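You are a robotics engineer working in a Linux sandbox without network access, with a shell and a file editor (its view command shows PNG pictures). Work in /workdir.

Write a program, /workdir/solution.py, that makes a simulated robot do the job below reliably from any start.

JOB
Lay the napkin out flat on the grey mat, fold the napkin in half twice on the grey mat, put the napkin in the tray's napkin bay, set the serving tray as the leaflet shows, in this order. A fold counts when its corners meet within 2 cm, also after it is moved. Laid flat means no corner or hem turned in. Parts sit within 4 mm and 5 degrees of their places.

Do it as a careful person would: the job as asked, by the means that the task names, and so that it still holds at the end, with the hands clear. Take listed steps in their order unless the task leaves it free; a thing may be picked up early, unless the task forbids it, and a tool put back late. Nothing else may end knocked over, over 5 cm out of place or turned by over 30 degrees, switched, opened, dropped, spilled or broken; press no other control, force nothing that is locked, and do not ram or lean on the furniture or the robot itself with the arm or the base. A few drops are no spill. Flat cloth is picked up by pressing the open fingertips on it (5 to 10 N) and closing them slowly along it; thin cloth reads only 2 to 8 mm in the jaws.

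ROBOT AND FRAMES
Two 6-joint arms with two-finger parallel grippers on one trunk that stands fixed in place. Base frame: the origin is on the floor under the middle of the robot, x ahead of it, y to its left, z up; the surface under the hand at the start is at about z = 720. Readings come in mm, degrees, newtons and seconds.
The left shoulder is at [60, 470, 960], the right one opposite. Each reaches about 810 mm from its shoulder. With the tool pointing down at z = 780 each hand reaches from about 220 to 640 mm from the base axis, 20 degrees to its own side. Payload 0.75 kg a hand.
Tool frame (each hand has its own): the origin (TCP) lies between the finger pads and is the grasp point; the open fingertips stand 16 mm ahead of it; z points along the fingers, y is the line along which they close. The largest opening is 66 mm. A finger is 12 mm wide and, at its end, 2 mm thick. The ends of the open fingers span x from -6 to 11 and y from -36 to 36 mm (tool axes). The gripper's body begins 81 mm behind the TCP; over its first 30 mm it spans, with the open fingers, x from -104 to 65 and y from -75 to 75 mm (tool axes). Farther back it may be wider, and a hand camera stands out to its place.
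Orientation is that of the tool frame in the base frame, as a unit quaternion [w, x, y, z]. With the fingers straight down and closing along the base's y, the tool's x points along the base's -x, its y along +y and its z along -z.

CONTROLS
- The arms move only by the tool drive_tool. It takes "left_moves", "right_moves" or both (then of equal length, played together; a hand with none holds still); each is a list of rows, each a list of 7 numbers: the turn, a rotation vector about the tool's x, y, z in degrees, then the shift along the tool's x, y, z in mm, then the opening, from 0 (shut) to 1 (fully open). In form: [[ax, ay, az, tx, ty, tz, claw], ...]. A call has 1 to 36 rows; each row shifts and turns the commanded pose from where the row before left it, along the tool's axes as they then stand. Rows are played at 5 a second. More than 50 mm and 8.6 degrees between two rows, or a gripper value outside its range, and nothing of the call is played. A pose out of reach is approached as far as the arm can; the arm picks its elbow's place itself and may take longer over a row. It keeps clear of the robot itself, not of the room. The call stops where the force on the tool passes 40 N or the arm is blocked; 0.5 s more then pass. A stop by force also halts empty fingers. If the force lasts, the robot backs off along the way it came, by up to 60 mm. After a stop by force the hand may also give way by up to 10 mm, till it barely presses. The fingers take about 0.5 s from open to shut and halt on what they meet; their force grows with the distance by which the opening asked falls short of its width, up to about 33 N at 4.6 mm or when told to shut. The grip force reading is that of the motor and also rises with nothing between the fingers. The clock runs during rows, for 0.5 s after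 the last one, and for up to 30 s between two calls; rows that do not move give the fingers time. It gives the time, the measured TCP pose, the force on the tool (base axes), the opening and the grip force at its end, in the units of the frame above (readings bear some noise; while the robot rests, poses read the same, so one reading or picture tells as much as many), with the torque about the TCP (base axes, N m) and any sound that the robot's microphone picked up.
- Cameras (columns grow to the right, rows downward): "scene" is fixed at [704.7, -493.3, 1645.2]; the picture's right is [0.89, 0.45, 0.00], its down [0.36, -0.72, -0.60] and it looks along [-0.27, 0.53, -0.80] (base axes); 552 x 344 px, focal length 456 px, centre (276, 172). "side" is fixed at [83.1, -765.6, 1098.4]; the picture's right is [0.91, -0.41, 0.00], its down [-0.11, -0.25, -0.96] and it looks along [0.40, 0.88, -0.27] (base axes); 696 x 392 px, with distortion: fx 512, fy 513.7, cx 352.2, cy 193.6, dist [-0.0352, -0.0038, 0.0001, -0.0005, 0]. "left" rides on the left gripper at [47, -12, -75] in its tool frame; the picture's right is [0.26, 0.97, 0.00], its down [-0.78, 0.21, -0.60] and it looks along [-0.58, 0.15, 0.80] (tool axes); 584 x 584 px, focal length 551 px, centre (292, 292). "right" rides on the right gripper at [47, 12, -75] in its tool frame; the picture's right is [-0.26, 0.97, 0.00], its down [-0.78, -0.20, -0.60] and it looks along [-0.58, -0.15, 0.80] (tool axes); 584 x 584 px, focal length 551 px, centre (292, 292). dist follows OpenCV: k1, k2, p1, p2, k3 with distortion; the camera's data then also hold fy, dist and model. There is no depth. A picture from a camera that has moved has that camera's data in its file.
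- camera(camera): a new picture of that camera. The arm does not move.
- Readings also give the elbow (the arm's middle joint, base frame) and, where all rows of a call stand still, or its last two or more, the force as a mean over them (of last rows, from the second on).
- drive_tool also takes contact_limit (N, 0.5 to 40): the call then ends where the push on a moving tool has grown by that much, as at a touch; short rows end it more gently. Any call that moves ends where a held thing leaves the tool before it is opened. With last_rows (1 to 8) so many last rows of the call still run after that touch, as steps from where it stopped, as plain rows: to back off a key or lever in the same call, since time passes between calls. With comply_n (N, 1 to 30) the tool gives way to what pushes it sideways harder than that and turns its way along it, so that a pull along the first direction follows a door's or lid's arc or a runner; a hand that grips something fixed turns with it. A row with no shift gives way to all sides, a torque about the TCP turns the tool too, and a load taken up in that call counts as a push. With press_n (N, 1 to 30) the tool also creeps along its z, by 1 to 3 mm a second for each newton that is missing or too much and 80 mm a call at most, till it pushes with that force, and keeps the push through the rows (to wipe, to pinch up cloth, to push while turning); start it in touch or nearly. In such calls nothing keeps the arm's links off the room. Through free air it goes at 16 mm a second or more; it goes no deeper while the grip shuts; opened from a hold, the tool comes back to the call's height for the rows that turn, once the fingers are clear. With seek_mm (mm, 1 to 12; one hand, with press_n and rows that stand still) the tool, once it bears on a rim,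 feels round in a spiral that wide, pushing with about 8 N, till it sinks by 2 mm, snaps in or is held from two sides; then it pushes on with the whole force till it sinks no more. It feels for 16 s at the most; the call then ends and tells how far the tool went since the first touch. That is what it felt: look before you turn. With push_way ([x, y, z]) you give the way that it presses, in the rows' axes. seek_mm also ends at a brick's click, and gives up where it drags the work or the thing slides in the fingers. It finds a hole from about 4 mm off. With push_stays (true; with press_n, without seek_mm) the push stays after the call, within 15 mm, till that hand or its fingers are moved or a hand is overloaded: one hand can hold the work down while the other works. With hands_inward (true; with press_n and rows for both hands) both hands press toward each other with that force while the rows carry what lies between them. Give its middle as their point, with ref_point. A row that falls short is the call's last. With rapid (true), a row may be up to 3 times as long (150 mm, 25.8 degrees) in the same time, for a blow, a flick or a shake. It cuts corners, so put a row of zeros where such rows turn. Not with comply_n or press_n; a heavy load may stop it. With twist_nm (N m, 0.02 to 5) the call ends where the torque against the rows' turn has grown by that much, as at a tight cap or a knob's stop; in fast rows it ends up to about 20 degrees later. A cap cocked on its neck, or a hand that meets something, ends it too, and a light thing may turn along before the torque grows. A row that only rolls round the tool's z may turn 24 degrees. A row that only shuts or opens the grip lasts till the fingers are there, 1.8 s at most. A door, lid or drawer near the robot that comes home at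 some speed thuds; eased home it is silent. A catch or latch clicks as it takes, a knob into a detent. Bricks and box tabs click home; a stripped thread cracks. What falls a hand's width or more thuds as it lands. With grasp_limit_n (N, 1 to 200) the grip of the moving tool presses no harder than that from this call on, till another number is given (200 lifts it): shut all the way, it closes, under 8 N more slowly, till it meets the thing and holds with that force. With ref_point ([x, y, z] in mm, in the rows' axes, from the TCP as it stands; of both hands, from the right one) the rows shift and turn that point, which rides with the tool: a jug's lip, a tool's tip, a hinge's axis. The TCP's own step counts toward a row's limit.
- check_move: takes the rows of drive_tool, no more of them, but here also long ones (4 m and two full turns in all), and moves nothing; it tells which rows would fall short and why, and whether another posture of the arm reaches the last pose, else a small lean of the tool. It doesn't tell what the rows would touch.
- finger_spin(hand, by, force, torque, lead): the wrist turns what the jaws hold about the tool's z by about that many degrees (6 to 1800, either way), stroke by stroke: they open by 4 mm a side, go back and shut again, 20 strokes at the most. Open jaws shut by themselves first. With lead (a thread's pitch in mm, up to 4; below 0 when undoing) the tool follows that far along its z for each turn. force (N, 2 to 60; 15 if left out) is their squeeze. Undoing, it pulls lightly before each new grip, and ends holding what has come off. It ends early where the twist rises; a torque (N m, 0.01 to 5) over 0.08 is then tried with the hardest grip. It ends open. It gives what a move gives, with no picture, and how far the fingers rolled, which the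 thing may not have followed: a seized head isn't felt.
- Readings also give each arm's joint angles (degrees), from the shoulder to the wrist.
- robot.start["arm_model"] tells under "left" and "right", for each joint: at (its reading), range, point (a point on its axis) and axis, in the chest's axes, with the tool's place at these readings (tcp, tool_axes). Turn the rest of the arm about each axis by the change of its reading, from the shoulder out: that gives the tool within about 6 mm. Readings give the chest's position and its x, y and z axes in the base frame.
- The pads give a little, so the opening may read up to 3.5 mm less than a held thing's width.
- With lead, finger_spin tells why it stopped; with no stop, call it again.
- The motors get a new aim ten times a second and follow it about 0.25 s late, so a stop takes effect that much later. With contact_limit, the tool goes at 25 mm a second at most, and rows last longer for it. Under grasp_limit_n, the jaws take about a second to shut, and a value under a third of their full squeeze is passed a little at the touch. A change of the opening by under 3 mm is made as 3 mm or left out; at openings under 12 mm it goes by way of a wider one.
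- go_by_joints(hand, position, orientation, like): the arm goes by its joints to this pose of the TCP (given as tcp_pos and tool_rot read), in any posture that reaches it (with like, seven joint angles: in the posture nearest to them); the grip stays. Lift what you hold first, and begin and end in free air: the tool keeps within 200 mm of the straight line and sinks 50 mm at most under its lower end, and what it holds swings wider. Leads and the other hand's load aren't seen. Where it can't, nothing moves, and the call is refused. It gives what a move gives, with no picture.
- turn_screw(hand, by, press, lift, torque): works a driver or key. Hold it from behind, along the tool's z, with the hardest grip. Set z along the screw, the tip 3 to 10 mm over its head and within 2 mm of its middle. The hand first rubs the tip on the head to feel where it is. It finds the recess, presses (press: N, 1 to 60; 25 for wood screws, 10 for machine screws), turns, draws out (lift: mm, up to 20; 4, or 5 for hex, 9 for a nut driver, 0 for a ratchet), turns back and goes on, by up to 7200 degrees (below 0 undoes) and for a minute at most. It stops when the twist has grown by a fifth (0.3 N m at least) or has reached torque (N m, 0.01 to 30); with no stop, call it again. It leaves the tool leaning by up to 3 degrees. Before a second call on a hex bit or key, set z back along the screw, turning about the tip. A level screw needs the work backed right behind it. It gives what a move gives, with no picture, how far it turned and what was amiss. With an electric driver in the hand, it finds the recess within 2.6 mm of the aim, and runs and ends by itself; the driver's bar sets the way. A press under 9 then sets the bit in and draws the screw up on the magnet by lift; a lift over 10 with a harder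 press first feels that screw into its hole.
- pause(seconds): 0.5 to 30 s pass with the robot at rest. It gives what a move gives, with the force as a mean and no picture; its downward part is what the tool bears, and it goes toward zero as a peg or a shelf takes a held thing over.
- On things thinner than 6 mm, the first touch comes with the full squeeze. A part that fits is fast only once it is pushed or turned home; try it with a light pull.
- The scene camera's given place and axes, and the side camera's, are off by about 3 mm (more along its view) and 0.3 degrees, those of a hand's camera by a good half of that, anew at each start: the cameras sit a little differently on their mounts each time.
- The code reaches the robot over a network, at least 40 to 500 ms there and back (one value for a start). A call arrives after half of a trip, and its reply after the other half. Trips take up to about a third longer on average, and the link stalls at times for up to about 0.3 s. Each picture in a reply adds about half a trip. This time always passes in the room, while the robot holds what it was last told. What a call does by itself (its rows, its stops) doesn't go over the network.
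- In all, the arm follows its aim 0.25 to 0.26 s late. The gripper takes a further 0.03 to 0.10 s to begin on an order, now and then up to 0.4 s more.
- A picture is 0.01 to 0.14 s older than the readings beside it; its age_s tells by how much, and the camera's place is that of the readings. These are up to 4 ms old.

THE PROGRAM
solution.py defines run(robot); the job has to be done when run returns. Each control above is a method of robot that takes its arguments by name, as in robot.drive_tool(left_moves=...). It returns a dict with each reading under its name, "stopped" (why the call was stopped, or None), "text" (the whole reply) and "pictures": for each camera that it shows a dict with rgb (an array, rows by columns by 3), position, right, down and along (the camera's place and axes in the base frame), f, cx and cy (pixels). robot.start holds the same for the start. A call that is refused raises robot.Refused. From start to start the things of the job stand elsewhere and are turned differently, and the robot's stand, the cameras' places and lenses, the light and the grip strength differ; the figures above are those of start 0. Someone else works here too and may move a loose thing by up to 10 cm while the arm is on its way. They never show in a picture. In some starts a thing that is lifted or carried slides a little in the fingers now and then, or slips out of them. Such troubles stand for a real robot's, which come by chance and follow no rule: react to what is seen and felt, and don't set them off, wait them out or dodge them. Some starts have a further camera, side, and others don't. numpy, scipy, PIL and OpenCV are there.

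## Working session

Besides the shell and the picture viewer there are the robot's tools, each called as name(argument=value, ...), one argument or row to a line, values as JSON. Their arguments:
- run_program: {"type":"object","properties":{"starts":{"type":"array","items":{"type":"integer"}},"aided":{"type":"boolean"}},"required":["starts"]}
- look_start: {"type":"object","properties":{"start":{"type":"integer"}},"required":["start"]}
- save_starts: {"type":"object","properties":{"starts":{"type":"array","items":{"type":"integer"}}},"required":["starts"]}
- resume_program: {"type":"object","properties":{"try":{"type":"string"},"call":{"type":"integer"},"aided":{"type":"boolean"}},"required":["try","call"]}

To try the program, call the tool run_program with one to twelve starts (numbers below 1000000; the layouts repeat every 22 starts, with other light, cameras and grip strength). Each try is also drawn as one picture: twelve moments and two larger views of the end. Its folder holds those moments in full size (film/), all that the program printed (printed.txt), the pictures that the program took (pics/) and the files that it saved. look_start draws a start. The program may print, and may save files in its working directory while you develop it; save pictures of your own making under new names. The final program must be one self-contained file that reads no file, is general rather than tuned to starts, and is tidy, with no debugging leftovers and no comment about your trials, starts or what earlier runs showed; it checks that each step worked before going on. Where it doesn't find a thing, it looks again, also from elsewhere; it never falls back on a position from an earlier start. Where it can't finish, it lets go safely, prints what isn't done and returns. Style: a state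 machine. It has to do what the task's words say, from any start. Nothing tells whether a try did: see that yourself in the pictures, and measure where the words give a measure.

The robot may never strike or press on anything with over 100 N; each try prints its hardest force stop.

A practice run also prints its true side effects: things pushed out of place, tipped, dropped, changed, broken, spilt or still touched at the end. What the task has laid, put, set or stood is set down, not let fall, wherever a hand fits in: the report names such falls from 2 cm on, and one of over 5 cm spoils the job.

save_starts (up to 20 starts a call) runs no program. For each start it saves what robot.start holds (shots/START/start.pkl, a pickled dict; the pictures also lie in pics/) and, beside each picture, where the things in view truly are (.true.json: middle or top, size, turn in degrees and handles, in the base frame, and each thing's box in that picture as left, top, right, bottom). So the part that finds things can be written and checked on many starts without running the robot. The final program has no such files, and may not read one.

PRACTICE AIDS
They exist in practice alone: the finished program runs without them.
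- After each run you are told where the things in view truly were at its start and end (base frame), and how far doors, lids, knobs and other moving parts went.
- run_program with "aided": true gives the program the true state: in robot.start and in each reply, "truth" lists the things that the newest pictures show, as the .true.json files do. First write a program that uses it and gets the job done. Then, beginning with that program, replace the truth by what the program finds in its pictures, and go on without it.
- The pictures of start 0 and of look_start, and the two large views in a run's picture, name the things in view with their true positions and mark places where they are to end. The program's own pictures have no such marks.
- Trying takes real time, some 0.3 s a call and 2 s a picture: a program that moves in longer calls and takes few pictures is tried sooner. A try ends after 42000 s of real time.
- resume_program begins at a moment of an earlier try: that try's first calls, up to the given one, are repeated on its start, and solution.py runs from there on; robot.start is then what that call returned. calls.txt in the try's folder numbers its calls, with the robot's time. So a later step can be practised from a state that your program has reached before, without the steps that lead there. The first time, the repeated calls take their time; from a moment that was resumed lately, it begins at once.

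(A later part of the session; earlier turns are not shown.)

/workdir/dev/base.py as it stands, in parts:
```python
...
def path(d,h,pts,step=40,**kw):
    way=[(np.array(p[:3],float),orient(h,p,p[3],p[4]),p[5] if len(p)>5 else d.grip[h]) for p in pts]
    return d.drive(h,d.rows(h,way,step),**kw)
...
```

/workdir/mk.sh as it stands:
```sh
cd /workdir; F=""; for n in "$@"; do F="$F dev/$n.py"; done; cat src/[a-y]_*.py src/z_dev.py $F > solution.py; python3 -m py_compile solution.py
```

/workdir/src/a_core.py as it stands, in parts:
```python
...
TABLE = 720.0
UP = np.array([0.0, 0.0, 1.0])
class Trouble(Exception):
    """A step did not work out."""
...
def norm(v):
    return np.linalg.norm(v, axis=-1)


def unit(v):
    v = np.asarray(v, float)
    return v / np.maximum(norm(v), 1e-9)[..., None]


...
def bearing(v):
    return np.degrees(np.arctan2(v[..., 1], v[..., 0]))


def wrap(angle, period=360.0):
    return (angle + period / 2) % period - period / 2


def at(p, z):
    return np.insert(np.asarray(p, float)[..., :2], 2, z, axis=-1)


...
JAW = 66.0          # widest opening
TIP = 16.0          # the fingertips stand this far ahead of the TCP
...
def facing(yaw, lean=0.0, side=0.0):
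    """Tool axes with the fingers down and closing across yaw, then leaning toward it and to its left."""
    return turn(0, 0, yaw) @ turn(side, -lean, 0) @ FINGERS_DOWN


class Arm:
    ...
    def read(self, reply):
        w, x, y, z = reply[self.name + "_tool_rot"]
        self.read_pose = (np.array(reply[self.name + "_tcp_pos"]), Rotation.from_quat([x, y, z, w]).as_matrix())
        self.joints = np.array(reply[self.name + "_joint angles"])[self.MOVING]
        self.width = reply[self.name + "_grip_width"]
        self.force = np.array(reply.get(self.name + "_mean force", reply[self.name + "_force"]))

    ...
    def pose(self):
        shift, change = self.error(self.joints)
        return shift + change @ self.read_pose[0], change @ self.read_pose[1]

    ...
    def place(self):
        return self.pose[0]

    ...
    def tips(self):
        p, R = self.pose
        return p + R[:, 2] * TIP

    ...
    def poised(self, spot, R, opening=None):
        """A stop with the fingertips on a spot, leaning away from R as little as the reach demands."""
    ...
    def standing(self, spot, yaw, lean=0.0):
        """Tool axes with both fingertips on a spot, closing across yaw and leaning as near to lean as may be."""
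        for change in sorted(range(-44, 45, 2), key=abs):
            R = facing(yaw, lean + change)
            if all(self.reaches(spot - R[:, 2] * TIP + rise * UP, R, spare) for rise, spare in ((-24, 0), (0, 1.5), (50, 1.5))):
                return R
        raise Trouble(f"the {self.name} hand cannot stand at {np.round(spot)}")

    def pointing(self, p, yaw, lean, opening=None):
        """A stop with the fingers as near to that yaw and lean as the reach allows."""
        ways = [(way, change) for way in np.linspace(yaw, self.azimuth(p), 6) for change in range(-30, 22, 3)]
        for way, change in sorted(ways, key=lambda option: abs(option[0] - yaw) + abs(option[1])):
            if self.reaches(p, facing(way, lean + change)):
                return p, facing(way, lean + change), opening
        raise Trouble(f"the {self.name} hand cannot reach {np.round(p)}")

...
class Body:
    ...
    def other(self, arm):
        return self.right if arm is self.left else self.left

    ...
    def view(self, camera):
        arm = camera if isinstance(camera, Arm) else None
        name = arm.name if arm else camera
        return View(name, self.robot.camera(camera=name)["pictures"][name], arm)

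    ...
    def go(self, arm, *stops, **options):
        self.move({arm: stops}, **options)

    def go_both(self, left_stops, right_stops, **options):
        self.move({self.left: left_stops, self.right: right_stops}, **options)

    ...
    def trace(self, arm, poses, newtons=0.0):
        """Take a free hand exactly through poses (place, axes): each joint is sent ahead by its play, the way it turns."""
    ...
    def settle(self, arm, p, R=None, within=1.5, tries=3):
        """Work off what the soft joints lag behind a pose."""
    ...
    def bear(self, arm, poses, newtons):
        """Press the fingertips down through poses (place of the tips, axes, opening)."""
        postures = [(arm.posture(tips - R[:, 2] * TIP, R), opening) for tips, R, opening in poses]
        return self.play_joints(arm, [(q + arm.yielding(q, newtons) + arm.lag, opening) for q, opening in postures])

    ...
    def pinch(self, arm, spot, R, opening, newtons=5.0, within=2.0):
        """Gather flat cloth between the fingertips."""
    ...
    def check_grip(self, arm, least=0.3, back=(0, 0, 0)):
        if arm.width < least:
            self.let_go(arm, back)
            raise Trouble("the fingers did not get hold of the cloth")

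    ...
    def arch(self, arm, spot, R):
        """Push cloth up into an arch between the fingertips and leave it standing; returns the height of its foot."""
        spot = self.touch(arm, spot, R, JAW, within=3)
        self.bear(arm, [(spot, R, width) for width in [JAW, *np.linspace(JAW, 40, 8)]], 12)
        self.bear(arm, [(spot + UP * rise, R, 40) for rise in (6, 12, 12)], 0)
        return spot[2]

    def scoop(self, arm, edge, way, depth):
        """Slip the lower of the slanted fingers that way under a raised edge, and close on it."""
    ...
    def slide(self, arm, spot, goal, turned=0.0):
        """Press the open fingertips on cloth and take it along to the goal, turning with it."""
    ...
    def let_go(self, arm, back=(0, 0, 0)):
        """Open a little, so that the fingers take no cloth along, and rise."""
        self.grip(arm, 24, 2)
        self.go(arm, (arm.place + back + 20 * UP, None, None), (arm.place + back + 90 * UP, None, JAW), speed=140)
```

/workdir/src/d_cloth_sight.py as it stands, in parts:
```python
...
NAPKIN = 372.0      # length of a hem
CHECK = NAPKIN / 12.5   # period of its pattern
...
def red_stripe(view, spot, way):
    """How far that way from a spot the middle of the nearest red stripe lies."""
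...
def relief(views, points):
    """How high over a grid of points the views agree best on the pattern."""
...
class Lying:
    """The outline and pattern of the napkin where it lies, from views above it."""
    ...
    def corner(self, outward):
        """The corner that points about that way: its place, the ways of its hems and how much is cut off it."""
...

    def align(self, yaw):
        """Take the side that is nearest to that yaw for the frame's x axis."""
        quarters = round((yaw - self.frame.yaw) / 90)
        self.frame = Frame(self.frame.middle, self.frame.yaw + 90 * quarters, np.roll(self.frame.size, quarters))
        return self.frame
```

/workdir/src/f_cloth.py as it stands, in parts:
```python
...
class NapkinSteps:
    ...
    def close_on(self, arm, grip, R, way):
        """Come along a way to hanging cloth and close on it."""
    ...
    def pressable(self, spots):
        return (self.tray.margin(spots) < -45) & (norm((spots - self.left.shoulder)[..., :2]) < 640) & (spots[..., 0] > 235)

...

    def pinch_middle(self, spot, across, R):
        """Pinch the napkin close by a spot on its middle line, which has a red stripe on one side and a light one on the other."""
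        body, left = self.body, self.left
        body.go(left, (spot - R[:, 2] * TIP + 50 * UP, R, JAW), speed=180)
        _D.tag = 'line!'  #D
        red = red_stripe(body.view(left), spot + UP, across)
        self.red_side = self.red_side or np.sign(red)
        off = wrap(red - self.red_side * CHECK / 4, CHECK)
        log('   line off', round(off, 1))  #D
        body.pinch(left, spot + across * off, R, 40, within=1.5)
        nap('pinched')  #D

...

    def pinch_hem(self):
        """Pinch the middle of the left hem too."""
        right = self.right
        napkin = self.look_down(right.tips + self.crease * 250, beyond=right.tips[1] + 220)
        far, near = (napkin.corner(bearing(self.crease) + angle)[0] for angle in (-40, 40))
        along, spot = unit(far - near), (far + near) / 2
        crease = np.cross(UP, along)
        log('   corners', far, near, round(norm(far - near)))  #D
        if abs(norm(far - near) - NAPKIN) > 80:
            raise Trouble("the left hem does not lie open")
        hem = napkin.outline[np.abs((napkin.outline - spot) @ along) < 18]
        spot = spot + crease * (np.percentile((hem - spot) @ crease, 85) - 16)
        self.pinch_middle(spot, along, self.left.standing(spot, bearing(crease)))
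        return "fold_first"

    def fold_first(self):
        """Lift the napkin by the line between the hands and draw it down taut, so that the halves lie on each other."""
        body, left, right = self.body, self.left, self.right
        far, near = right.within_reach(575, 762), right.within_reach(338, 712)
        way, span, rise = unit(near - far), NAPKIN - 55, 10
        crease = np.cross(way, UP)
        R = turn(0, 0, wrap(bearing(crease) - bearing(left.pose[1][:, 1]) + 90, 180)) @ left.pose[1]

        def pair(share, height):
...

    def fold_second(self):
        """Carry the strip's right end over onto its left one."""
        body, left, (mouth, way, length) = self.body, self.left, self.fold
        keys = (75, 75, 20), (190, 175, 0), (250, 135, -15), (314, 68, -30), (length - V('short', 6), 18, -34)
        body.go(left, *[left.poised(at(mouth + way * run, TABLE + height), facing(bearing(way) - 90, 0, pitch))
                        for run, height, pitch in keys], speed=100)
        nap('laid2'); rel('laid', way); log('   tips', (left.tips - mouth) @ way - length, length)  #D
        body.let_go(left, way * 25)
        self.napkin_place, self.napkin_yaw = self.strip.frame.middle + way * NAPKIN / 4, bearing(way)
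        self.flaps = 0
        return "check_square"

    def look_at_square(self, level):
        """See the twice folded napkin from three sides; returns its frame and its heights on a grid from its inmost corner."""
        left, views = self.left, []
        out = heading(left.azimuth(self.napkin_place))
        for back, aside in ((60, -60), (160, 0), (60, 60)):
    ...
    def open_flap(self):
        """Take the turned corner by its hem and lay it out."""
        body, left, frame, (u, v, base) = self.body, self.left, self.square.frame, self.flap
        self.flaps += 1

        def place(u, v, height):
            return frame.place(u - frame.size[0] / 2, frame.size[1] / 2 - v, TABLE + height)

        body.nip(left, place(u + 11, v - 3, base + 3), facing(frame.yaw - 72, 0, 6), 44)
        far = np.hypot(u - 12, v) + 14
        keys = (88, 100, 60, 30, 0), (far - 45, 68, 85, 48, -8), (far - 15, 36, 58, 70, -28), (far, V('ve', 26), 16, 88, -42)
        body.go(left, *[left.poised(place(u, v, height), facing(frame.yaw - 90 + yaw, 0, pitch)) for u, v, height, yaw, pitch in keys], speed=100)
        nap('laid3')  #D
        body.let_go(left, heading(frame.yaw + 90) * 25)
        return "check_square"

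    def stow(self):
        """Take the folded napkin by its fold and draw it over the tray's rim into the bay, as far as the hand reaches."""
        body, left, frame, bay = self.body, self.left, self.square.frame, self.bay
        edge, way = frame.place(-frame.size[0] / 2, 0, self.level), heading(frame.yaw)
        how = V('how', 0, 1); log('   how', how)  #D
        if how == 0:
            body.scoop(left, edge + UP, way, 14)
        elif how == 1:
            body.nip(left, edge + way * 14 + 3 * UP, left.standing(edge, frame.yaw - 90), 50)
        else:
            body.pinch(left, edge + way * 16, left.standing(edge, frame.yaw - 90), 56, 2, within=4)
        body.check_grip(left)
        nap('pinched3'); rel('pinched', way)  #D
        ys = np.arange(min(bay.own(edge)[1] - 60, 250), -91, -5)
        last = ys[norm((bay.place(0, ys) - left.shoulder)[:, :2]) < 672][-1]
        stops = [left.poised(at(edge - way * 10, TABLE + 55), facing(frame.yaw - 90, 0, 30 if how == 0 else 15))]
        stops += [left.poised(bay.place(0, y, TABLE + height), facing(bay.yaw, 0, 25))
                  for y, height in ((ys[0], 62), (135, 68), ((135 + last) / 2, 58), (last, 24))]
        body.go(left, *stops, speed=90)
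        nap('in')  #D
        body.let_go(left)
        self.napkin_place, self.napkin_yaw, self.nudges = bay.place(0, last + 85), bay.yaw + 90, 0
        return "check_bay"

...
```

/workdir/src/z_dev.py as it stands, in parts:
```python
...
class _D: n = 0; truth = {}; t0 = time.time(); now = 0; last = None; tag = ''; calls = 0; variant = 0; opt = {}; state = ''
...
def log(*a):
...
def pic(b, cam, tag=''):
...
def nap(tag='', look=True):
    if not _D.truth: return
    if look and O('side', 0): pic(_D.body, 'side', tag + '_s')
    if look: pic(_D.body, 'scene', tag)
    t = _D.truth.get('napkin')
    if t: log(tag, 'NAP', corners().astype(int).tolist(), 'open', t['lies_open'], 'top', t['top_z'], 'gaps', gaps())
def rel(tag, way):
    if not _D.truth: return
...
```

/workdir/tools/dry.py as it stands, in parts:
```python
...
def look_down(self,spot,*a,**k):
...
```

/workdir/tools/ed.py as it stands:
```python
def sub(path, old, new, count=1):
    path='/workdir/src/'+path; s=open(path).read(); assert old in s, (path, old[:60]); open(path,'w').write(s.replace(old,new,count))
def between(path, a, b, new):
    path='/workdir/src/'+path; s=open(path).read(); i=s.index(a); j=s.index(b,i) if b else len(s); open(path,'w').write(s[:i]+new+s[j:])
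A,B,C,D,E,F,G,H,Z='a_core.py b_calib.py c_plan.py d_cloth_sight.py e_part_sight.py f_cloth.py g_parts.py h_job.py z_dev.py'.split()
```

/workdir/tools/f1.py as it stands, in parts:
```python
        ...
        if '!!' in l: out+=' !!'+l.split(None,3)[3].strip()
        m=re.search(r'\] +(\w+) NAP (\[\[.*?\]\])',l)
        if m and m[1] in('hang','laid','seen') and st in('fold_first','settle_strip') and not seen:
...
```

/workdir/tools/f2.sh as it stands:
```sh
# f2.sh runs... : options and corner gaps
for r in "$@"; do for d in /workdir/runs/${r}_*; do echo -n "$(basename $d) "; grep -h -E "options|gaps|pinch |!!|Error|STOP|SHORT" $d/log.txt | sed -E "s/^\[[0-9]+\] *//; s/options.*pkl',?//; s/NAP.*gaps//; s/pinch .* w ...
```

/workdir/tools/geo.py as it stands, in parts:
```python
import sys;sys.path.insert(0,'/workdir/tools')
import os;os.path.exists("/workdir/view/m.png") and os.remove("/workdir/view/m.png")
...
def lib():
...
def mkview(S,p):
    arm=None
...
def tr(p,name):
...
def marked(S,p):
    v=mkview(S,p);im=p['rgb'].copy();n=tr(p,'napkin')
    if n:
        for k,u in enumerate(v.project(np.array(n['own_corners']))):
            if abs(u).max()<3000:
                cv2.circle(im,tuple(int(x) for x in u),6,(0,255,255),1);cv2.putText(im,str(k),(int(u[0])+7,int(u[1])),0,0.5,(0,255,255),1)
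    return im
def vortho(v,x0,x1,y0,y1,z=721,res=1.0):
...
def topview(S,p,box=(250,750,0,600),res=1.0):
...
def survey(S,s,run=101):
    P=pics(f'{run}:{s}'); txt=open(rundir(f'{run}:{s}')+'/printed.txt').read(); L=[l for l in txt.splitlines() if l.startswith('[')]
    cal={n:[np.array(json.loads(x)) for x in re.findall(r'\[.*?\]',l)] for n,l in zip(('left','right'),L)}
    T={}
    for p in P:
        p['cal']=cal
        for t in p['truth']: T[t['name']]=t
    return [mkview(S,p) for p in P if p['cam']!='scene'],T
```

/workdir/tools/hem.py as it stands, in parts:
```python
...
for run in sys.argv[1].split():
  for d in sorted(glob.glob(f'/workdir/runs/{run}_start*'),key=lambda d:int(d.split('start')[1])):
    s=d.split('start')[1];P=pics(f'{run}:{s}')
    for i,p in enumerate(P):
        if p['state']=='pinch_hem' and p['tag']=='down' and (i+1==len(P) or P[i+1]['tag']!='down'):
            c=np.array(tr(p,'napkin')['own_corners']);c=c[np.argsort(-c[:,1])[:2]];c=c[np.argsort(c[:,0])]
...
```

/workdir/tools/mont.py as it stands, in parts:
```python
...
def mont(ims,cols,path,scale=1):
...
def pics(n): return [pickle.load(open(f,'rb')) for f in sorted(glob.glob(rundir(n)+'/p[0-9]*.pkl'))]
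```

View /workdir/view/m.png

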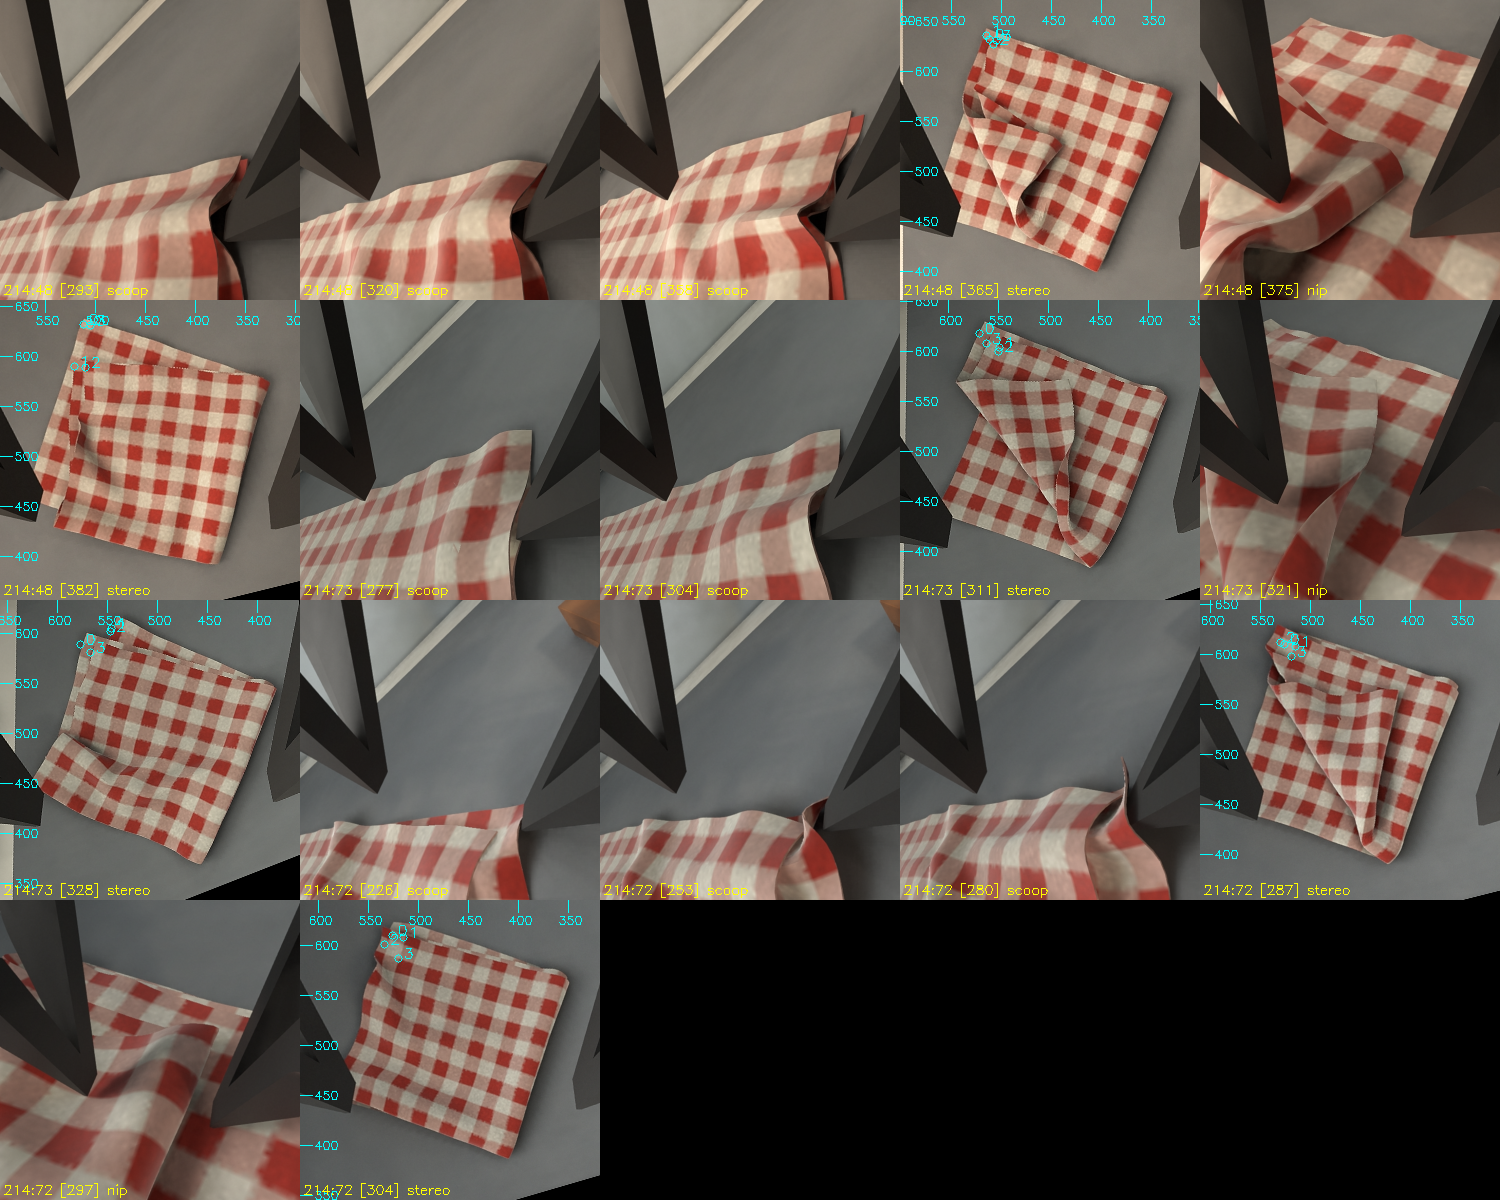

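```bash
cd /workdir && python3 - <<'E'
import glob,re,ast,hashlib
last=None
for r in range(102,214):
    for d in sorted(glob.glob(f'runs/{r}_start*'))[:1]:
        try: L=open(d+'/log.txt').read()
        except: continue
        if 'laid2' not in L and 'fold_second' not in L and r not in(131,132,159,177): continue
        m=re.search(r'options (\{.*\})',L);o=ast.literal_eval(m[1]) if m else {}
        for k in('start','state','troubles','real','until','side','begin'): o.pop(k,None)
        g=re.findall(r'open (\S+) top (\S+) gaps (\[.*?\])',L)
        print(r,str(o).replace(' ','')[:150],g[-1][0] if g else '',max(eval(g[-1][2])) if g else '')
E
```

```text
111 {'rate2':22} 0.25 181
112 {'n2':13} 0.26 205
113 {'n2':13,'rate2':22} 0.29 192
114 {'n2':2} 0.3 221
115 {'in2':135} 0.26 130
117 {} 0.18 273
118 {} 0.25 50
119 {'open2':48} 0.26 41
120 {'first2':0,'bias2':6} 0.24 53
121 {'in2':174,'first2':0,'open2':44,'scale':1.35,'runs':1.1} 0.25 70
122 {'in2':10,'first2':0,'open2':44,'scale':1.35,'runs':1.1} 0.35 276
123 {'n2':12,'ridge':26} 0.24 25
124 {} 0.25 22
125 {'yaw2':-180} 0.43 331
126 {} 0.31 187
127 {} 0.25 67
128 {'in2':55} 0.26 53
129 {} 0.34 224
130 {'kind':2,'d':18,'p0':25,'p1':-48} 0.3 143
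131 {} 0.29 150
132 {} 0.25 57
133 {'run2':150,'z2':15} 0.26 59
134 {'run2':150,'z2':7,'floor':78} 0.25 59
135 {} 0.09 56
138 {} 0.51 381
139 {'h':80}  
140 {} 0.28 237
141 {'h':80} 0.26 211
142 {} 0.29 153
159 {} 0.46 341
161 {} 0.24 31
177 {'keys':[[0,80,0],[80,150,8],[150,170,15],[200,152,25],[250,108,35],[290,55,40],[310,14,40]],'cuts':[3,1,1]} 0.26 34
179 {} 0.23 45
185 {'lean':44,'off':18} 0.24 59
187 {} 0.24 55
188 {} 0.26 88
189 {'cuts':[2,2]} 0.23 28
190 {'keys':[[-20,80,0],[-50,136,0],[60,140,0],[190,138,0],[250,112,20],[305,62,36],[345,14,40]],'cuts':[4]} 0.23 25
191 {} 0.26 31
193 {} 0.32 238
194 {'d0':30,'lift':35,'w0':32} 0.34 250
195 {'d0':36,'out':16,'lift':35} 0.51 384
196 {'d0':36,'out':16,'lift':-35} 0.5 382
197 {'d0':56,'out':-15}  
198 {'d0':80,'out':-15} 0.35 261
199 {'w':40} 0.5 384
200 {'w':40,'d':30} 0.5 384
201 {'w':30,'d':18,'n':6,'v':8} 0.5 383
202 {} 0.26 92
203 {'pitch':45,'gape':56,'in':14} 0.26 82
204 {'keys':[[[45,40,-15],[85,45,25],[120,35,42]],[[230,28,42]]]} 0.27 104
205 {'keys':[[[55,55,-20],[110,75,20],[160,60,42]],[[260,45,42]]]} 0.27 124
206 {'v':52} 0.27 20
207 {} 0.26 39
208 {'up2':4} 0.38 297
209 {'up2':11,'bef':12,'dep':8} 0.27 36
210 {'v':40} 0.26 21
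211 {'v':52,'w':42,'h':185} 0.26 31
212 {'v':40,'w':40} 0.26 26
213 {'v':50,'w':42} 0.26 25
```

```bash
cd /workdir && python3 - <<'E'
import sys;sys.path.insert(0,'/workdir/tools')
from geo import *
import warnings;warnings.simplefilter('ignore')
S=lib();ims=[]
for r in (118,119,123,124,161,177,189,190,202,203,204,206,207,210,211,212,213):
    s=glob.glob(f'/workdir/runs/{r}_start*')[0].split('start')[1];P=pics(f'{r}:{s}');prev=None;k=0
    for i,p in enumerate(P):
        n=tr(p,'napkin')
        if p['cam']=='left' and p['tag'] in('stereo','down') and P[i-1]['tag'] not in('stereo','down') and n and n['lies_open']<0.33 and k<2:
            c=n['centre'];im=topview(S,p,(c[0]-144,c[0]+144,c[1]-144,c[1]+144),1.2);k+=1
            cv2.putText(im,f"{r} [{p['calls']}]",(3,234),0,0.45,(255,255,0),1);ims.append(im)
mont(ims,6,'/workdir/view/m.png')
E
```

```text
(no output)
```

View /workdir/view/m.png

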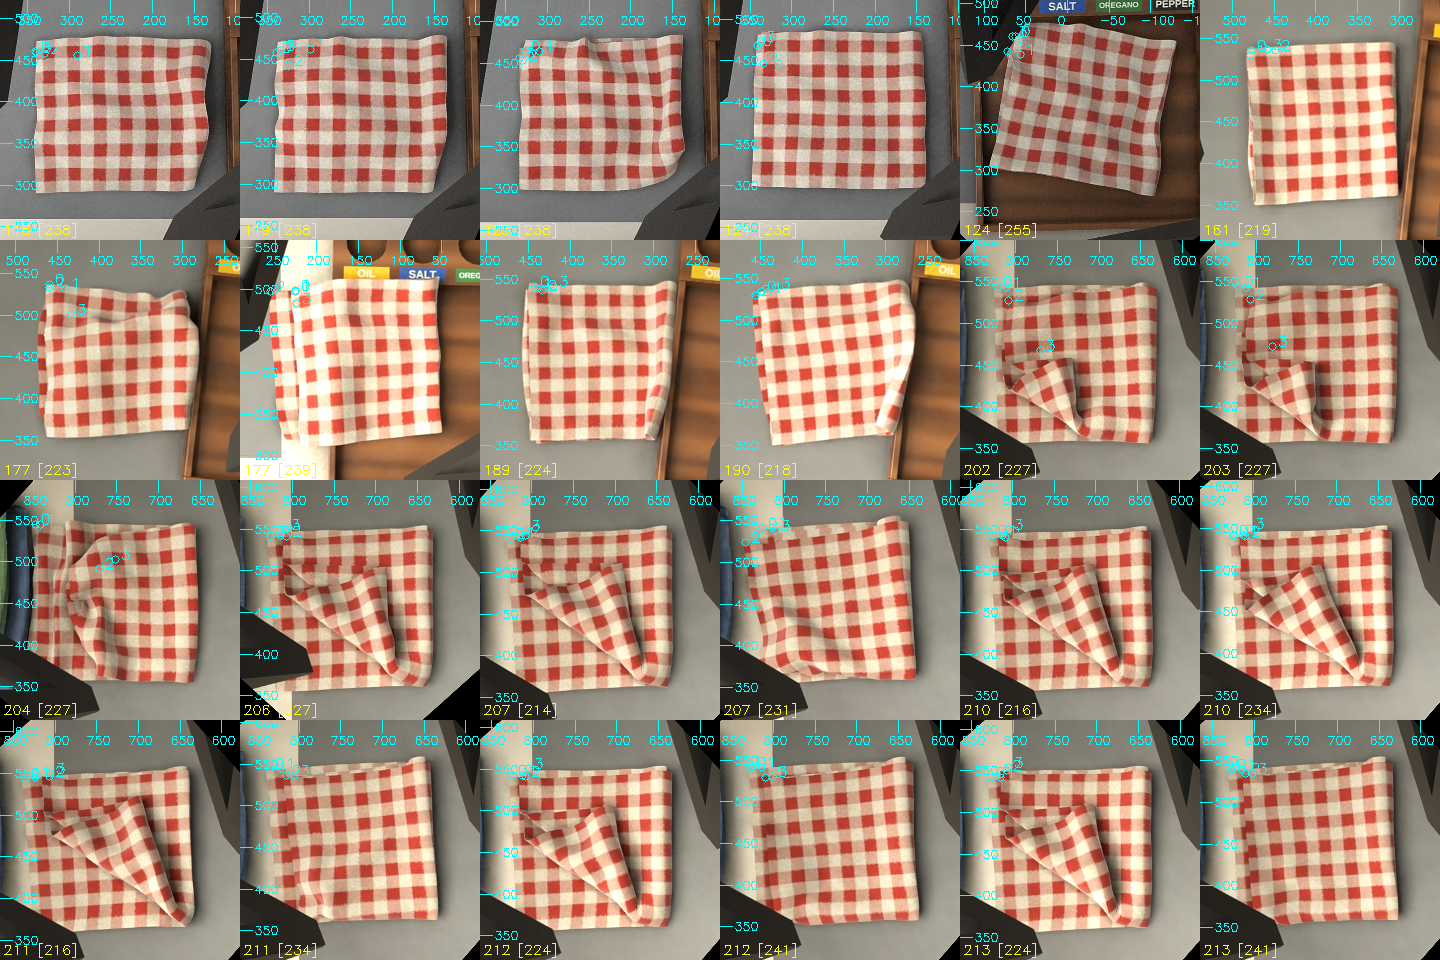

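```bash
cd /workdir && cat tools/relief.py | head -30; python3 tools/relief.py "177:19 179:19 185:19 187:19 189:19 190:19 191:19 213:19 214:73" 2>&1 | tail -3
```

```text
import sys;sys.path.insert(0,'/workdir/tools')
from geo import *
S=lib()
def relief(views,pts,hs):
    ims=[np.log(S.balanced(v)+20) for v in views];costs=[]
    for h in hs:
        L=np.array([v.shows(im,pts+h*S.UP) for v,im in zip(views,ims)])
        L=L-np.nanmean(np.where(np.isfinite(L.sum(0)),L,np.nan),(1,2),keepdims=True)
        n=np.isfinite(L[...,0]).sum(0);c=np.sqrt(np.nanvar(L,0,ddof=1).sum(-1));c=np.where(n>1,np.minimum(c,0.3),0.3).astype(np.float32)
        costs.append(cv2.GaussianBlur(c,(0,0),2))
    return hs[np.argmin(costs,0)]
import warnings;warnings.simplefilter('ignore')
rows=[]
for rid in sys.argv[1].split():
    P=[p for p in pics(rid) if p['tag']=='stereo'];row=[]
    for k in range(0,len(P),3):
        V=[mkview(S,p) for p in P[k:k+3]];c=np.array(tr(P[k],'napkin')['centre'],float)
        xs=np.arange(c[0]+130,c[0]-130,-2.);ys=np.arange(c[1]+130,c[1]-130,-2.)
        X=np.stack([*np.meshgrid(xs,ys,indexing='ij'),np.full((130,130),720.)],-1)
        H=relief(V,X,np.arange(-6.,40));im=grid(vortho(V[0],c[0]-130,c[0]+130,c[1]-130,c[1]+130,732,260/390)[:390,:390],c[0]+130,c[1]+130,260/390)
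        col=cv2.resize(cv2.applyColorMap(((H+0).clip(0,32)*7.9).astype(np.uint8),cv2.COLORMAP_TURBO)[:,:,::-1].copy(),(390,390),interpolation=0)
        for i in range(20,115,10):
            for j in range(20,115,10): cv2.putText(col,str(int(H[i,j])),(j*3-6,i*3+3),0,0.33,(0,0,0),1)
        row+=[im,col]
    rows.append(np.hstack((row+[row[0]*0]*4)[:4]))
cv2.imwrite('/workdir/view/m.png',np.vstack(rows)[:,:,::-1])
    rows.append(np.hstack((row+[row[0]*0]*4)[:4]))
                                ~~~^^^
IndexError: list index out of range
```

View /workdir/view/m.png

```text
The path /workdir/view/m.png does not exist. Please provide a valid path.
```

```bash
cd /workdir && cat > tools/relief.py <<'E'
"""relief.py "run[:start] ..." [cols] [states]: top view and relief of every three-view look"""
import sys;sys.path.insert(0,'/workdir/tools')
from geo import *
import warnings;warnings.simplefilter('ignore')
S=lib();ims=[]
ids=[r if ':' in r else r+':'+d.split('start')[1] for r in sys.argv[1].split() for d in ([0] if ':' in r else sorted(glob.glob(f'/workdir/runs/{r}_start*')))]
for rid in ids:
    P=[p for p in pics(rid) if p['tag']=='stereo' and (len(sys.argv)<4 or p['state'] in sys.argv[3])]
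    for k in range(0,len(P)-2,3):
        V=[mkview(S,p) for p in P[k:k+3]];n=tr(P[k],'napkin');c=np.array(n['centre'],float) if n else S.Lying(V,725).frame.middle
        xs=np.arange(c[0]+130,c[0]-129,-2.);ys=np.arange(c[1]+130,c[1]-129,-2.)
        X=np.stack([*np.meshgrid(xs,ys,indexing='ij'),np.full((130,130),720.)],-1)
        H=S.relief(V,X);im=vortho(V[0],c[0]-130,c[0]+130,c[1]-130,c[1]+130,726,1)[:260,:260].copy()
        col=cv2.resize(cv2.applyColorMap(((H+2).clip(0,32)*7.9).astype(np.uint8),cv2.COLORMAP_TURBO)[:,:,::-1].copy(),(260,260),interpolation=0)
        o=np.array(n['own_corners']) if n else np.zeros((1,3))
        cv2.putText(im,f"{rid} [{P[k]['calls']}] gap {np.linalg.norm(o[:,None]-o,axis=-1).max():.0f}",(3,254),0,0.45,(255,255,0),1);ims+=[im,col]
mont(ims,int(sys.argv[2]) if len(sys.argv)>2 else 6,'/workdir/view/m.png')
E
python3 tools/relief.py "177 179 185 187 188 189 190 191 213 214:73" 6 "check_square fold_second"
```

```text
(no output)
```

View /workdir/view/m.png

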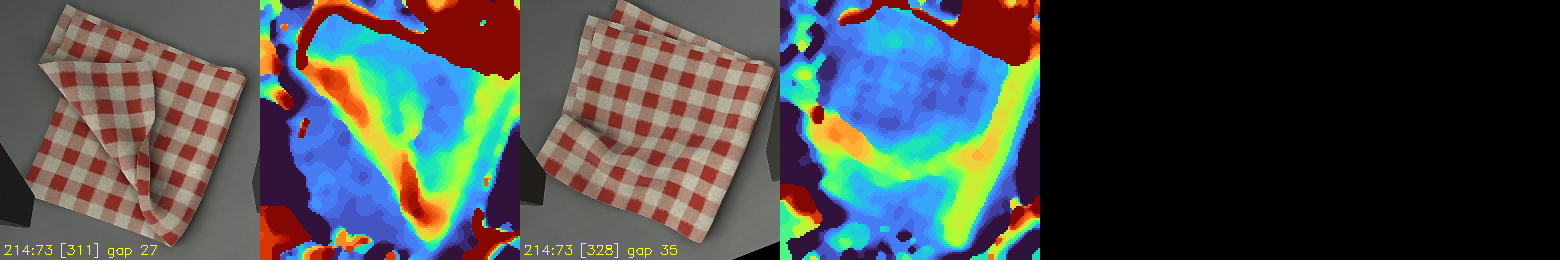

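```bash
cd /workdir && python3 tools/relief.py "177 179 185 187 188 189 190 191 213" 6
```

```text
(no output)
```

View /workdir/view/m.png

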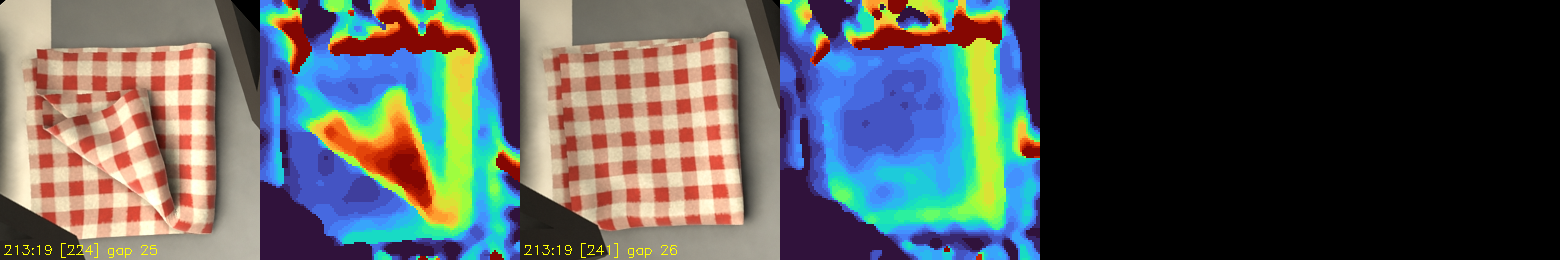

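```bash
cd /workdir && cp -r src src_215a && python3 - <<'E'
import sys;sys.path.insert(0,'/workdir/tools')
from ed import *
sub(D,'''    def align(self, yaw):''','''    def hem(self, outward):
        """A point for each millimetre of the hem that faces that way, from its right end on."""
        first, last = (self.corner(outward + angle)[0] for angle in (-55, 55))
        along = unit(last - first)
        out = np.cross(along, UP)
        runs, rises = (self.outline - first) @ along, (self.outline - first) @ out
        steps = np.arange(30, norm(last - first) - 25, 15)
        knots = np.array([first, *(first + along * step + out * rises[np.abs(runs - step) < 4].max() for step in steps), last])
        done = np.concatenate([[0], np.cumsum(norm(np.diff(knots, axis=0)))])
        return np.stack([np.interp(np.arange(done[-1]), done, column) for column in knots.T], -1)

    def align(self, yaw):''')
E
cat > /tmp/t.py <<'E'
import sys;sys.path.insert(0,'/workdir/tools')
from geo import *
import warnings;warnings.simplefilter('ignore')
S=lib();UP=S.UP;CHECK=S.CHECK
for run in '192 160 161 214'.split():
  for d in sorted(glob.glob(f'/workdir/runs/{run}_start*'),key=lambda d:int(d.split('start')[1])):
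    s=d.split('start')[1];P=pics(f'{run}:{s}');L=open(d+'/log.txt').read().splitlines();V=[]
    for i,p in enumerate(P):
        if p['state']=='pinch_hem' and p['tag']=='down': V.append(mkview(S,p));last=p;continue
        if not V: continue
        nap=S.Lying(V);V=[];c=np.array(tr(last,'napkin')['own_corners']);o=np.argsort(-c[:,1]);cr=S.bearing(c[o[:2]].mean(0)-c[o[2:]].mean(0))
        hem=nap.hem(cr);m=len(hem)//2;out=f'{run}:{s} len {len(hem)}'
        if p['tag']=='line!':
            v=mkview(S,p);offs=[]
            for sg in(-1,1):
                w=S.unit(hem[m+70*sg]-hem[m+12*sg])*sg;offs.append(S.wrap(S.red_stripe(v,hem[m+30*sg]+np.cross(UP,w)*22,w)+30*sg,CHECK));out+=f' dir {S.bearing(w)%360:.0f}'
            w=S.unit(hem[m+25]-hem[m-25])
            pin=next((l for l in L if int(l[1:l.index(']')])>p['calls'] and ' pinch [' in l),None) if 1 else 0
            a=[np.array(x.split(),float) for x in re.findall(r'\[([-\d. ]+)\]',pin)[1:3]];lay=next((l for l in L if l[0]=='[' and int(l[1:l.index(']')])>p['calls'] and ' laid NAP' in l),None)
            out+=f' red {np.round(offs,1)} pinched at {(a[0]+a[1]-hem[m])@w:.1f}'
            if lay:
                c2=np.array(json.loads(re.search(r'\[\[.*?\]\]',lay)[0]),float);k=o[:2][np.argsort(c[o[:2],0])];out+=f' gap/2 {(c2[k[0]]-c2[k[1]])@[0.93,-0.37,0]/2:.1f}'
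        print(out)
E
python3 /tmp/t.py
```

```text
192:0 len 373 dir 157 dir 187 red [ 8.2 -2. ] pinched at -14.4 gap/2 17.2
192:0 len 367 dir 161 dir 185 red [-2.1  4.6] pinched at 5.8 gap/2 -9.1
192:1 len 379 dir 155 dir 195 red [-11.1  -6.1] pinched at -1.3 gap/2 8.0
192:2 len 375 dir 160 dir 167 red [5.6 8.9] pinched at -19.1 gap/2 14.0
192:2 len 376 dir 148 dir 191 red [-6.1 -7.7] pinched at 2.4 gap/2 -10.4
192:3 len 377 dir 154 dir 159 red [ 9.3 12.6] pinched at -12.2 gap/2 17.3
192:4 len 379 dir 152 dir 158 red [10.2 14.2] pinched at -11.5 gap/2 15.0
192:5 len 280
192:5 len 328 dir 158 dir 188 red [-11.7   2.4] pinched at 1.9 gap/2 -7.0
192:8 len 377 dir 165 dir 194 red [-4.4 -5.7] pinched at 4.9 gap/2 -6.8
192:10 len 310 dir 168 dir 189 red [ 7.9 -6.6] pinched at 5.5 gap/2 160.8
192:17 len 377 dir 159 dir 169 red [10.1 14.2] pinched at -11.2 gap/2 17.0
192:19 len 298
160:14 len 371 dir 163 dir 165 red [11.7 13.2] pinched at -12.8 gap/2 14.7
161:19 len 363 dir 159 dir 183 red [ 9.6 -7.6] pinched at 4.3 gap/2 -4.1
214:44 len 369 dir 161 dir 174 red [ 14. -10.] pinched at 6.5 gap/2 -4.4Traceback (most recent call last):
  File "/tmp/t.py", line 19, in <module>
    a=[np.array(x.split(),float) for x in re.findall(r'\[([-\d. ]+)\]',pin)[1:3]];lay=next((l for l in L if l[0]=='[' and int(l[1:l.index(']')])>p['calls'] and ' laid NAP' in l),None)
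                                                                                      ~~~~^^^^^^^^^^^^^^^^^^^^^^^^^^^^^^^^^^^^^^^^^^^^^^^^^^^^^^^^^^^^^^^^^^^^^^^^^^^^^^^^^^^^^^^^^^^^^
  File "/tmp/t.py", line 19, in <genexpr>
    a=[np.array(x.split(),float) for x in re.findall(r'\[([-\d. ]+)\]',pin)[1:3]];lay=next((l for l in L if l[0]=='[' and int(l[1:l.index(']')])>p['calls'] and ' laid NAP' in l),None)
                                                                                                            ~^^^
IndexError: string index out of range
```

```bash
cd /workdir && cat tools/seq.py | head -12; python3 tools/seq.py 192 | cut -c1-330; for r in 214_start44 214_start77 192_start0 192_start2 192_start3 192_start4 192_start17; do echo $r; awk '/== settle_strip/{f=1} f&&/== lift_napkin/{g=1} g&&/== lay_double/{exit} g' runs/$r/log.txt | grep -E "pinch|closed|hang NAP" | sed -E 's/NAP \[\[.*\]\] open.*gaps//; s/\[ ?[-0-9. ]+\] lean.* w / w /; s/pinch .* w /pinch w /; s/ F .*//' | tr '\n' ' ' | tr -s ' ' | cut -c1-420; echo; done
```

```text
"""seq.py RUN: the states of each start, abbreviated"""
import re,glob,sys
A=dict(survey='S',lift_napkin='L',take_hem='h',pass_tip='p',lay_double='D',take_neighbour='N',lay_flat='F',spread='s',hand_over_hem='O',pinch_hem='o',fold_first='1',settle_strip='e',take_end='t',open_flap='f',find_napkin='?',find_parts='P',seat_part='+',check_tray='C',press_cap='^',fold_second='2',check_square='c',stow='W',check_bay='B',recover='')
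for f in sorted(glob.glob(f'/workdir/runs/{sys.argv[1]}_*/log.txt'),key=lambda f:int(f.split('start')[1].split('/')[0])):
    o=''
    for l in open(f):
        m=re.match(r'\[(\d+)\] == (\w+)',l)
        if m: o+=(f' [{m[1]}]' if m[2] in('lift_napkin',) else '')+A.get(m[2],'')
        if '!!' in l: o+='!'
    print(f.split('/')[3][9:],o[:170])
0 S [24]LhDNFsOo1e! [227]LhDNFsOo1e
1 S [24]LhDN! [62]LhphphDNFs! [233]LhDNFsOo1e
2 S [24]LhDNFsOo1e! [221]LhDNFsOo1e2c [439]Lhp
3 S [24]LhDNFsOo1e2c [271]LhphphDNFs! [381]Lh
4 S [24]LhphphDNFsOo1e2c [315]L! [331]Lhphph
5 S [24]LhDNFsOo!s! [183]LhphphDNFsOo1e2c [420]Lh
6 S [24]LhphphDNFs! [246]L! [268]LhDNFs! [415]L! [436]LhDN
8 S [24]LhDN! [62]Lhphph!hDNFsOo1e2c [338]Lhp
10 S [24]LhphphDNFsOo1!s! [204]LhDN! [246]L! [265]LhDNFsOo!
12 S [24]LhDN! [63]L! [84]L! [102]LhDNFs! [239]L! [260]LhDNF!hp!hp!hp!hp!hp!hp!hp!hp!hp!hp!hp!hp!hp!hp!hp!hp!hp!hp!hp!hp!hp!h!h!h!h!
17 S [24]LhDNFsOo1e2c [255]L! [272]Lhphp!hp!hp!hp!hp
19 S [24]LhDNFsOo!s! [152]LhphphDNFs! [341]LhDNF
214_start44
[319] pinch w 3.4 [327] hang [82, 374, 59, 351, 396, 327] [334] hang [84, 375, 58, 352, 395, 330] [341] hang [84, 374, 59, 352, 396, 328] [349] closed right w 1.7 [359] hang [60, 246, 27, 209, 186, 268] [366] hang [68, 254, 27, 210, 187, 277] [372] closed left w 2.0 [382] hang [103, 338, 27, 327, 316, 353] [389] hang [104, 341, 27, 331, 316, 358] [396] hang [104, 341, 26, 329, 317, 356] [402] closed right w 2.0 [412]

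214_start77
[323] pinch w 3.1 [331] hang [51, 304, 126, 247, 313, 255] [338] hang [50, 307, 132, 246, 317, 256] [345] hang [50, 306, 131, 247, 317, 256] [351] closed right w 1.7 [361] hang [346, 317, 215, 176, 38, 481] [367] closed left w 1.7 [377] hang [193, 201, 295, 338, 85, 475] [383] closed right w 1.7 

192_start0
[240] pinch w 2.3 [248] hang [123, 373, 335, 170, 496, 75] [254] closed right w 1.5 

192_start2
[234] pinch w 1.8 [242] hang [166, 371, 347, 175, 517, 92] [248] closed right w 1.6 

192_start3
[280] pinch w 2.0 [288] hang [15, 247, 43, 259, 261, 246] [295] hang [14, 244, 46, 256, 257, 244] [302] hang [13, 246, 45, 256, 257, 245] [310] closed right w 1.5 [320] hang [160, 347, 342, 169, 497, 22] [327] closed left w 1.8 [338] hang [306, 161, 177, 316, 467, 73] [345] closed right w 1.5 

192_start4
[326] pinch w 4.3 [342] pinch w 3.2 [357] hang [42, 260, 37, 274, 290, 242] [364] hang [42, 261, 37, 275, 291, 244] [372] closed right w 1.4 [382] hang [179, 338, 333, 178, 496, 97] [389] closed left w 1.8 

192_start17
[266] pinch w 0.0 [283] pinch w 2.2 [298] hang [35, 19, 56, 103, 50, 75] [305] hang [36, 19, 55, 103, 51, 74] [311] closed right w 2.5 [321] hang [39, 40, 88, 156, 73, 128] [328] hang [41, 40, 90, 158, 75, 130] [338] hang [40, 38, 89, 155, 72, 128] [345] hang [40, 39, 90, 158, 73, 130] [355] hang [39, 40, 89, 155, 72, 129] [362] hang [41, 39, 90, 158, 74, 129] [372] hang [40, 39, 89, 155, 72, 128] [379] hang [41, 39,
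```

```bash
cd /workdir && python3 - <<'E'
import sys;sys.path.insert(0,'/workdir/tools')
from ed import *
between(F,'    def pinch_middle(','    def fold_first(','''    def pinch_middle(self, spot, across, R, flat=True):
        """Pinch the napkin close by a spot on its middle line, which has a red stripe on one side and a light one on the other."""
        body, left = self.body, self.left
        if flat:
            body.go(left, (spot - R[:, 2] * TIP + 50 * UP, R, JAW), speed=180)
            _D.tag = 'line!'  #D
            red = red_stripe(body.view(left), spot + UP, across)
            self.red_side = self.red_side or np.sign(red)
            log('   line off', round(wrap(red - self.red_side * CHECK / 4, CHECK), 1))  #D
            spot = spot + across * wrap(red - self.red_side * CHECK / 4, CHECK)
        body.pinch(left, spot, R, 40 if flat else 50, within=1.5)
        nap('pinched')  #D

    def hand_over_hem(self):
        """Pinch the middle of the right hem and give it, doubled, to the right hand."""
        body, left, right, corners = self.body, self.left, self.right, self.flat.corners()[0]
        hem = corners[:2].mean(0)
        crease = self.crease = unit(corners[2:].mean(0) - hem)
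        yaw, spot, self.red_side = bearing(crease), hem + crease * 14, None
        self.pinch_middle(spot, np.cross(crease, UP), left.standing(spot, yaw - 180, 15))
        meeting = next(p for p in spot - np.outer(range(4, 500, 2), crease) if norm((p - right.shoulder)[:2]) < 766)
        raised, R = at(meeting, TABLE + 210), left.pose[1]
        grip, level, _ = right.pointing(raised - 22 * UP, yaw, 76)
        body.go_both([left.poised(at(spot, TABLE + 105), R), left.poised(at(spot, raised[2]), R), left.poised(raised, facing(yaw - 180, 35))],
                     [(grip - level[:, 2] * gap, level, JAW) for gap in (170, 140, 100)], speed=110)
        body.settle(left, raised - left.pose[1][:, 2] * TIP, tries=1)
        nap('offered')  #D
        self.close_on(right, left.tips - 20 * UP - level[:, 2] * 3, level, level[:, 2] * 85)
        body.grip(left, 40, 2)
        body.go(left, (left.place + crease * 40 + 60 * UP, None, JAW))
        return "pinch_hem"

    def pinch_hem(self):
        """Pinch the middle of the left hem too; a pleat in it is first drawn out by a corner."""
        left, right = self.left, self.right
        for pulls in range(4):
            napkin = self.look_down(right.tips + self.crease * 250, beyond=right.tips[1] + 220)
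            hem = napkin.hem(bearing(self.crease))
            lack, middle = NAPKIN - len(hem), len(hem) // 2
            log('   corners', hem[0], hem[-1], len(hem))  #D
            if abs(lack) < 16:
                ways = unit(hem[[middle - 50, middle + 10]] - hem[[middle - 10, middle + 50]])
                across = unit(ways.sum(0))
                spot = hem[middle] + np.cross(across, UP) * 17
                self.pinch_middle(spot, across, left.standing(spot, bearing(across) + 90), flat=ways[0] @ ways[1] > 0.97)
                return "fold_first"
            outs = unit(hem[[0, -1]] - hem[[-1, 0]])
            spots = np.array([hem[end * 34] + np.cross(unit(hem[end] - hem[end * 70]), UP) * 30 * end for end in (1, -1)])
            goals = spots + (outs + self.crease * 0.3) * (lack + 25)
            free = np.flatnonzero(self.pressable(spots) & self.pressable(goals))
            if pulls == 3 or not 0 < lack < 150 or not len(free):
                break
            end = free[pulls % len(free)]
            self.body.slide(left, spots[end], goals[end])
        raise Trouble("the left hem does not lie open")

''')
sub(F,"pinch_hem(self):","pinch_hem(self):")
sub(F,"""            log('   corners', hem[0], hem[-1], len(hem))  #D
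""","""            log('   corners', hem[0], hem[-1], len(hem))  #D
            if lack > 150:
                break
""")
sub(F,"if pulls == 3 or not 0 < lack < 150 or not len(free):","if pulls == 3 or lack < 0 or not len(free):")
sub(A,"""[(spot, R, width) for width in [JAW, *np.linspace(JAW, 40, 8)]], 12)
        self.bear(arm, [(spot + UP * rise, R, 40) for rise in (6, 12, 12)], 0)""","""[(spot, R, width) for width in [JAW, *np.arange(JAW, V('aw', 36, 24) - 1, -3)]], 12)
        self.bear(arm, [(spot + UP * rise, R, arm.opening) for rise in (6, 12, 12)], 0)""")
between(F,'    def fold_second(','        self.napkin_place, self.napkin_yaw = self.strip','''    def fold_second(self):
        """Carry the strip's right end over onto its left one."""
        body, left, (mouth, way, length) = self.body, self.left, self.fold

        def stop(run, height, pitch):
            return left.poised(at(mouth + way * run + np.cross(way, UP) * run / 100, TABLE + height), facing(bearing(way) - 90, 0, pitch))

        body.go(left, stop(25, 40, 36), speed=100); pic(body, left, 'lifted')  #D
        keys = (75, 75, 20), (190, 175, 0), (250, 135, -15), (308, 72, -30)
        body.go(left, *[stop(*key) for key in keys], speed=100)
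        pic(body, left, 'nearly')  #D
        body.trace(left, [stop(*key)[:2] for key in np.linspace(keys[-1], (length - 16, 18, -34), 7)[1:]])
        nap('laid2'); rel('laid', way); log('   tips', round((left.tips - mouth) @ way - length), round((left.tips - mouth) @ np.cross(way, UP)), round(left.tips[2]), round(length))  #D
        pic(body, left, 'landed')  #D
        body.let_go(left, way * 25)
''')
between(F,"        far = np.hypot(u - 12","        nap('laid3')",'''        first, last = np.array([u + 11, v - 3, base + 3, 18, 6]), np.array([np.hypot(u, v) + 0.75 * (u - 56), 24, 14, 88, -42])
        arc = np.array([10, 6, V('k', 0.36, 0.55, 0.55, 0.36) * norm((last - first)[:2]), 0, 0])
        keys = [first + (last - first) * (1 - np.cos(angle)) / 2 + arc * np.sin(angle) for angle in np.linspace(0, np.pi, 13)[1:]]
        body.trace(left, [left.poised(place(*key[:3]), facing(frame.yaw - 90 + key[3], 0, key[4]))[:2] for key in keys])
        pic(body, left, 'opened'); log('   arc', round(arc[2]), 'end', left.tips - place(*last[:3]))  #D
''')
between(F,"        how = V('how'","        body.check_grip(left)\n        nap('pinched3')","        body.scoop(left, edge + UP, way, 14)\n")
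sub(F,"30 if how == 0 else 15","30")
E
sh mk.sh main && echo '{"all":{"troubles":30,"real":2100,"until":"find_parts"},"queue":[]}' > plan.json; cd tools; sed -n 1,12p dry.py | cut -c1-200
```

```text
"""dry.py [starts] : run the states on a kinematic dummy with ideal sight; prints troubles and rows out of reach"""
import sys,os,tempfile,runpy,json;sys.path.insert(0,'/workdir/tools')
from geo import *
d=tempfile.mkdtemp(suffix='_start0'); os.chdir(d)
G={'__name__':'sol'}; exec(compile(open('/workdir/solution.py').read(),'solution.py','exec'),G); S=types.SimpleNamespace(**G)
UP=S.UP
class Fake:
    class Refused(Exception): pass
    def __init__(s,no):
        s.start=dict(load(no)); s.st={k:v for k,v in s.start.items() if k not in('pictures','text','arm_model')}
        s.arms={n:S.Arm(n,s.start) for n in('left','right')}; s.pose={n:a.read_pose for n,a in s.arms.items()}; s.said=set(); s.near=1e9; s.track=[]
    def say(s,*a):
```

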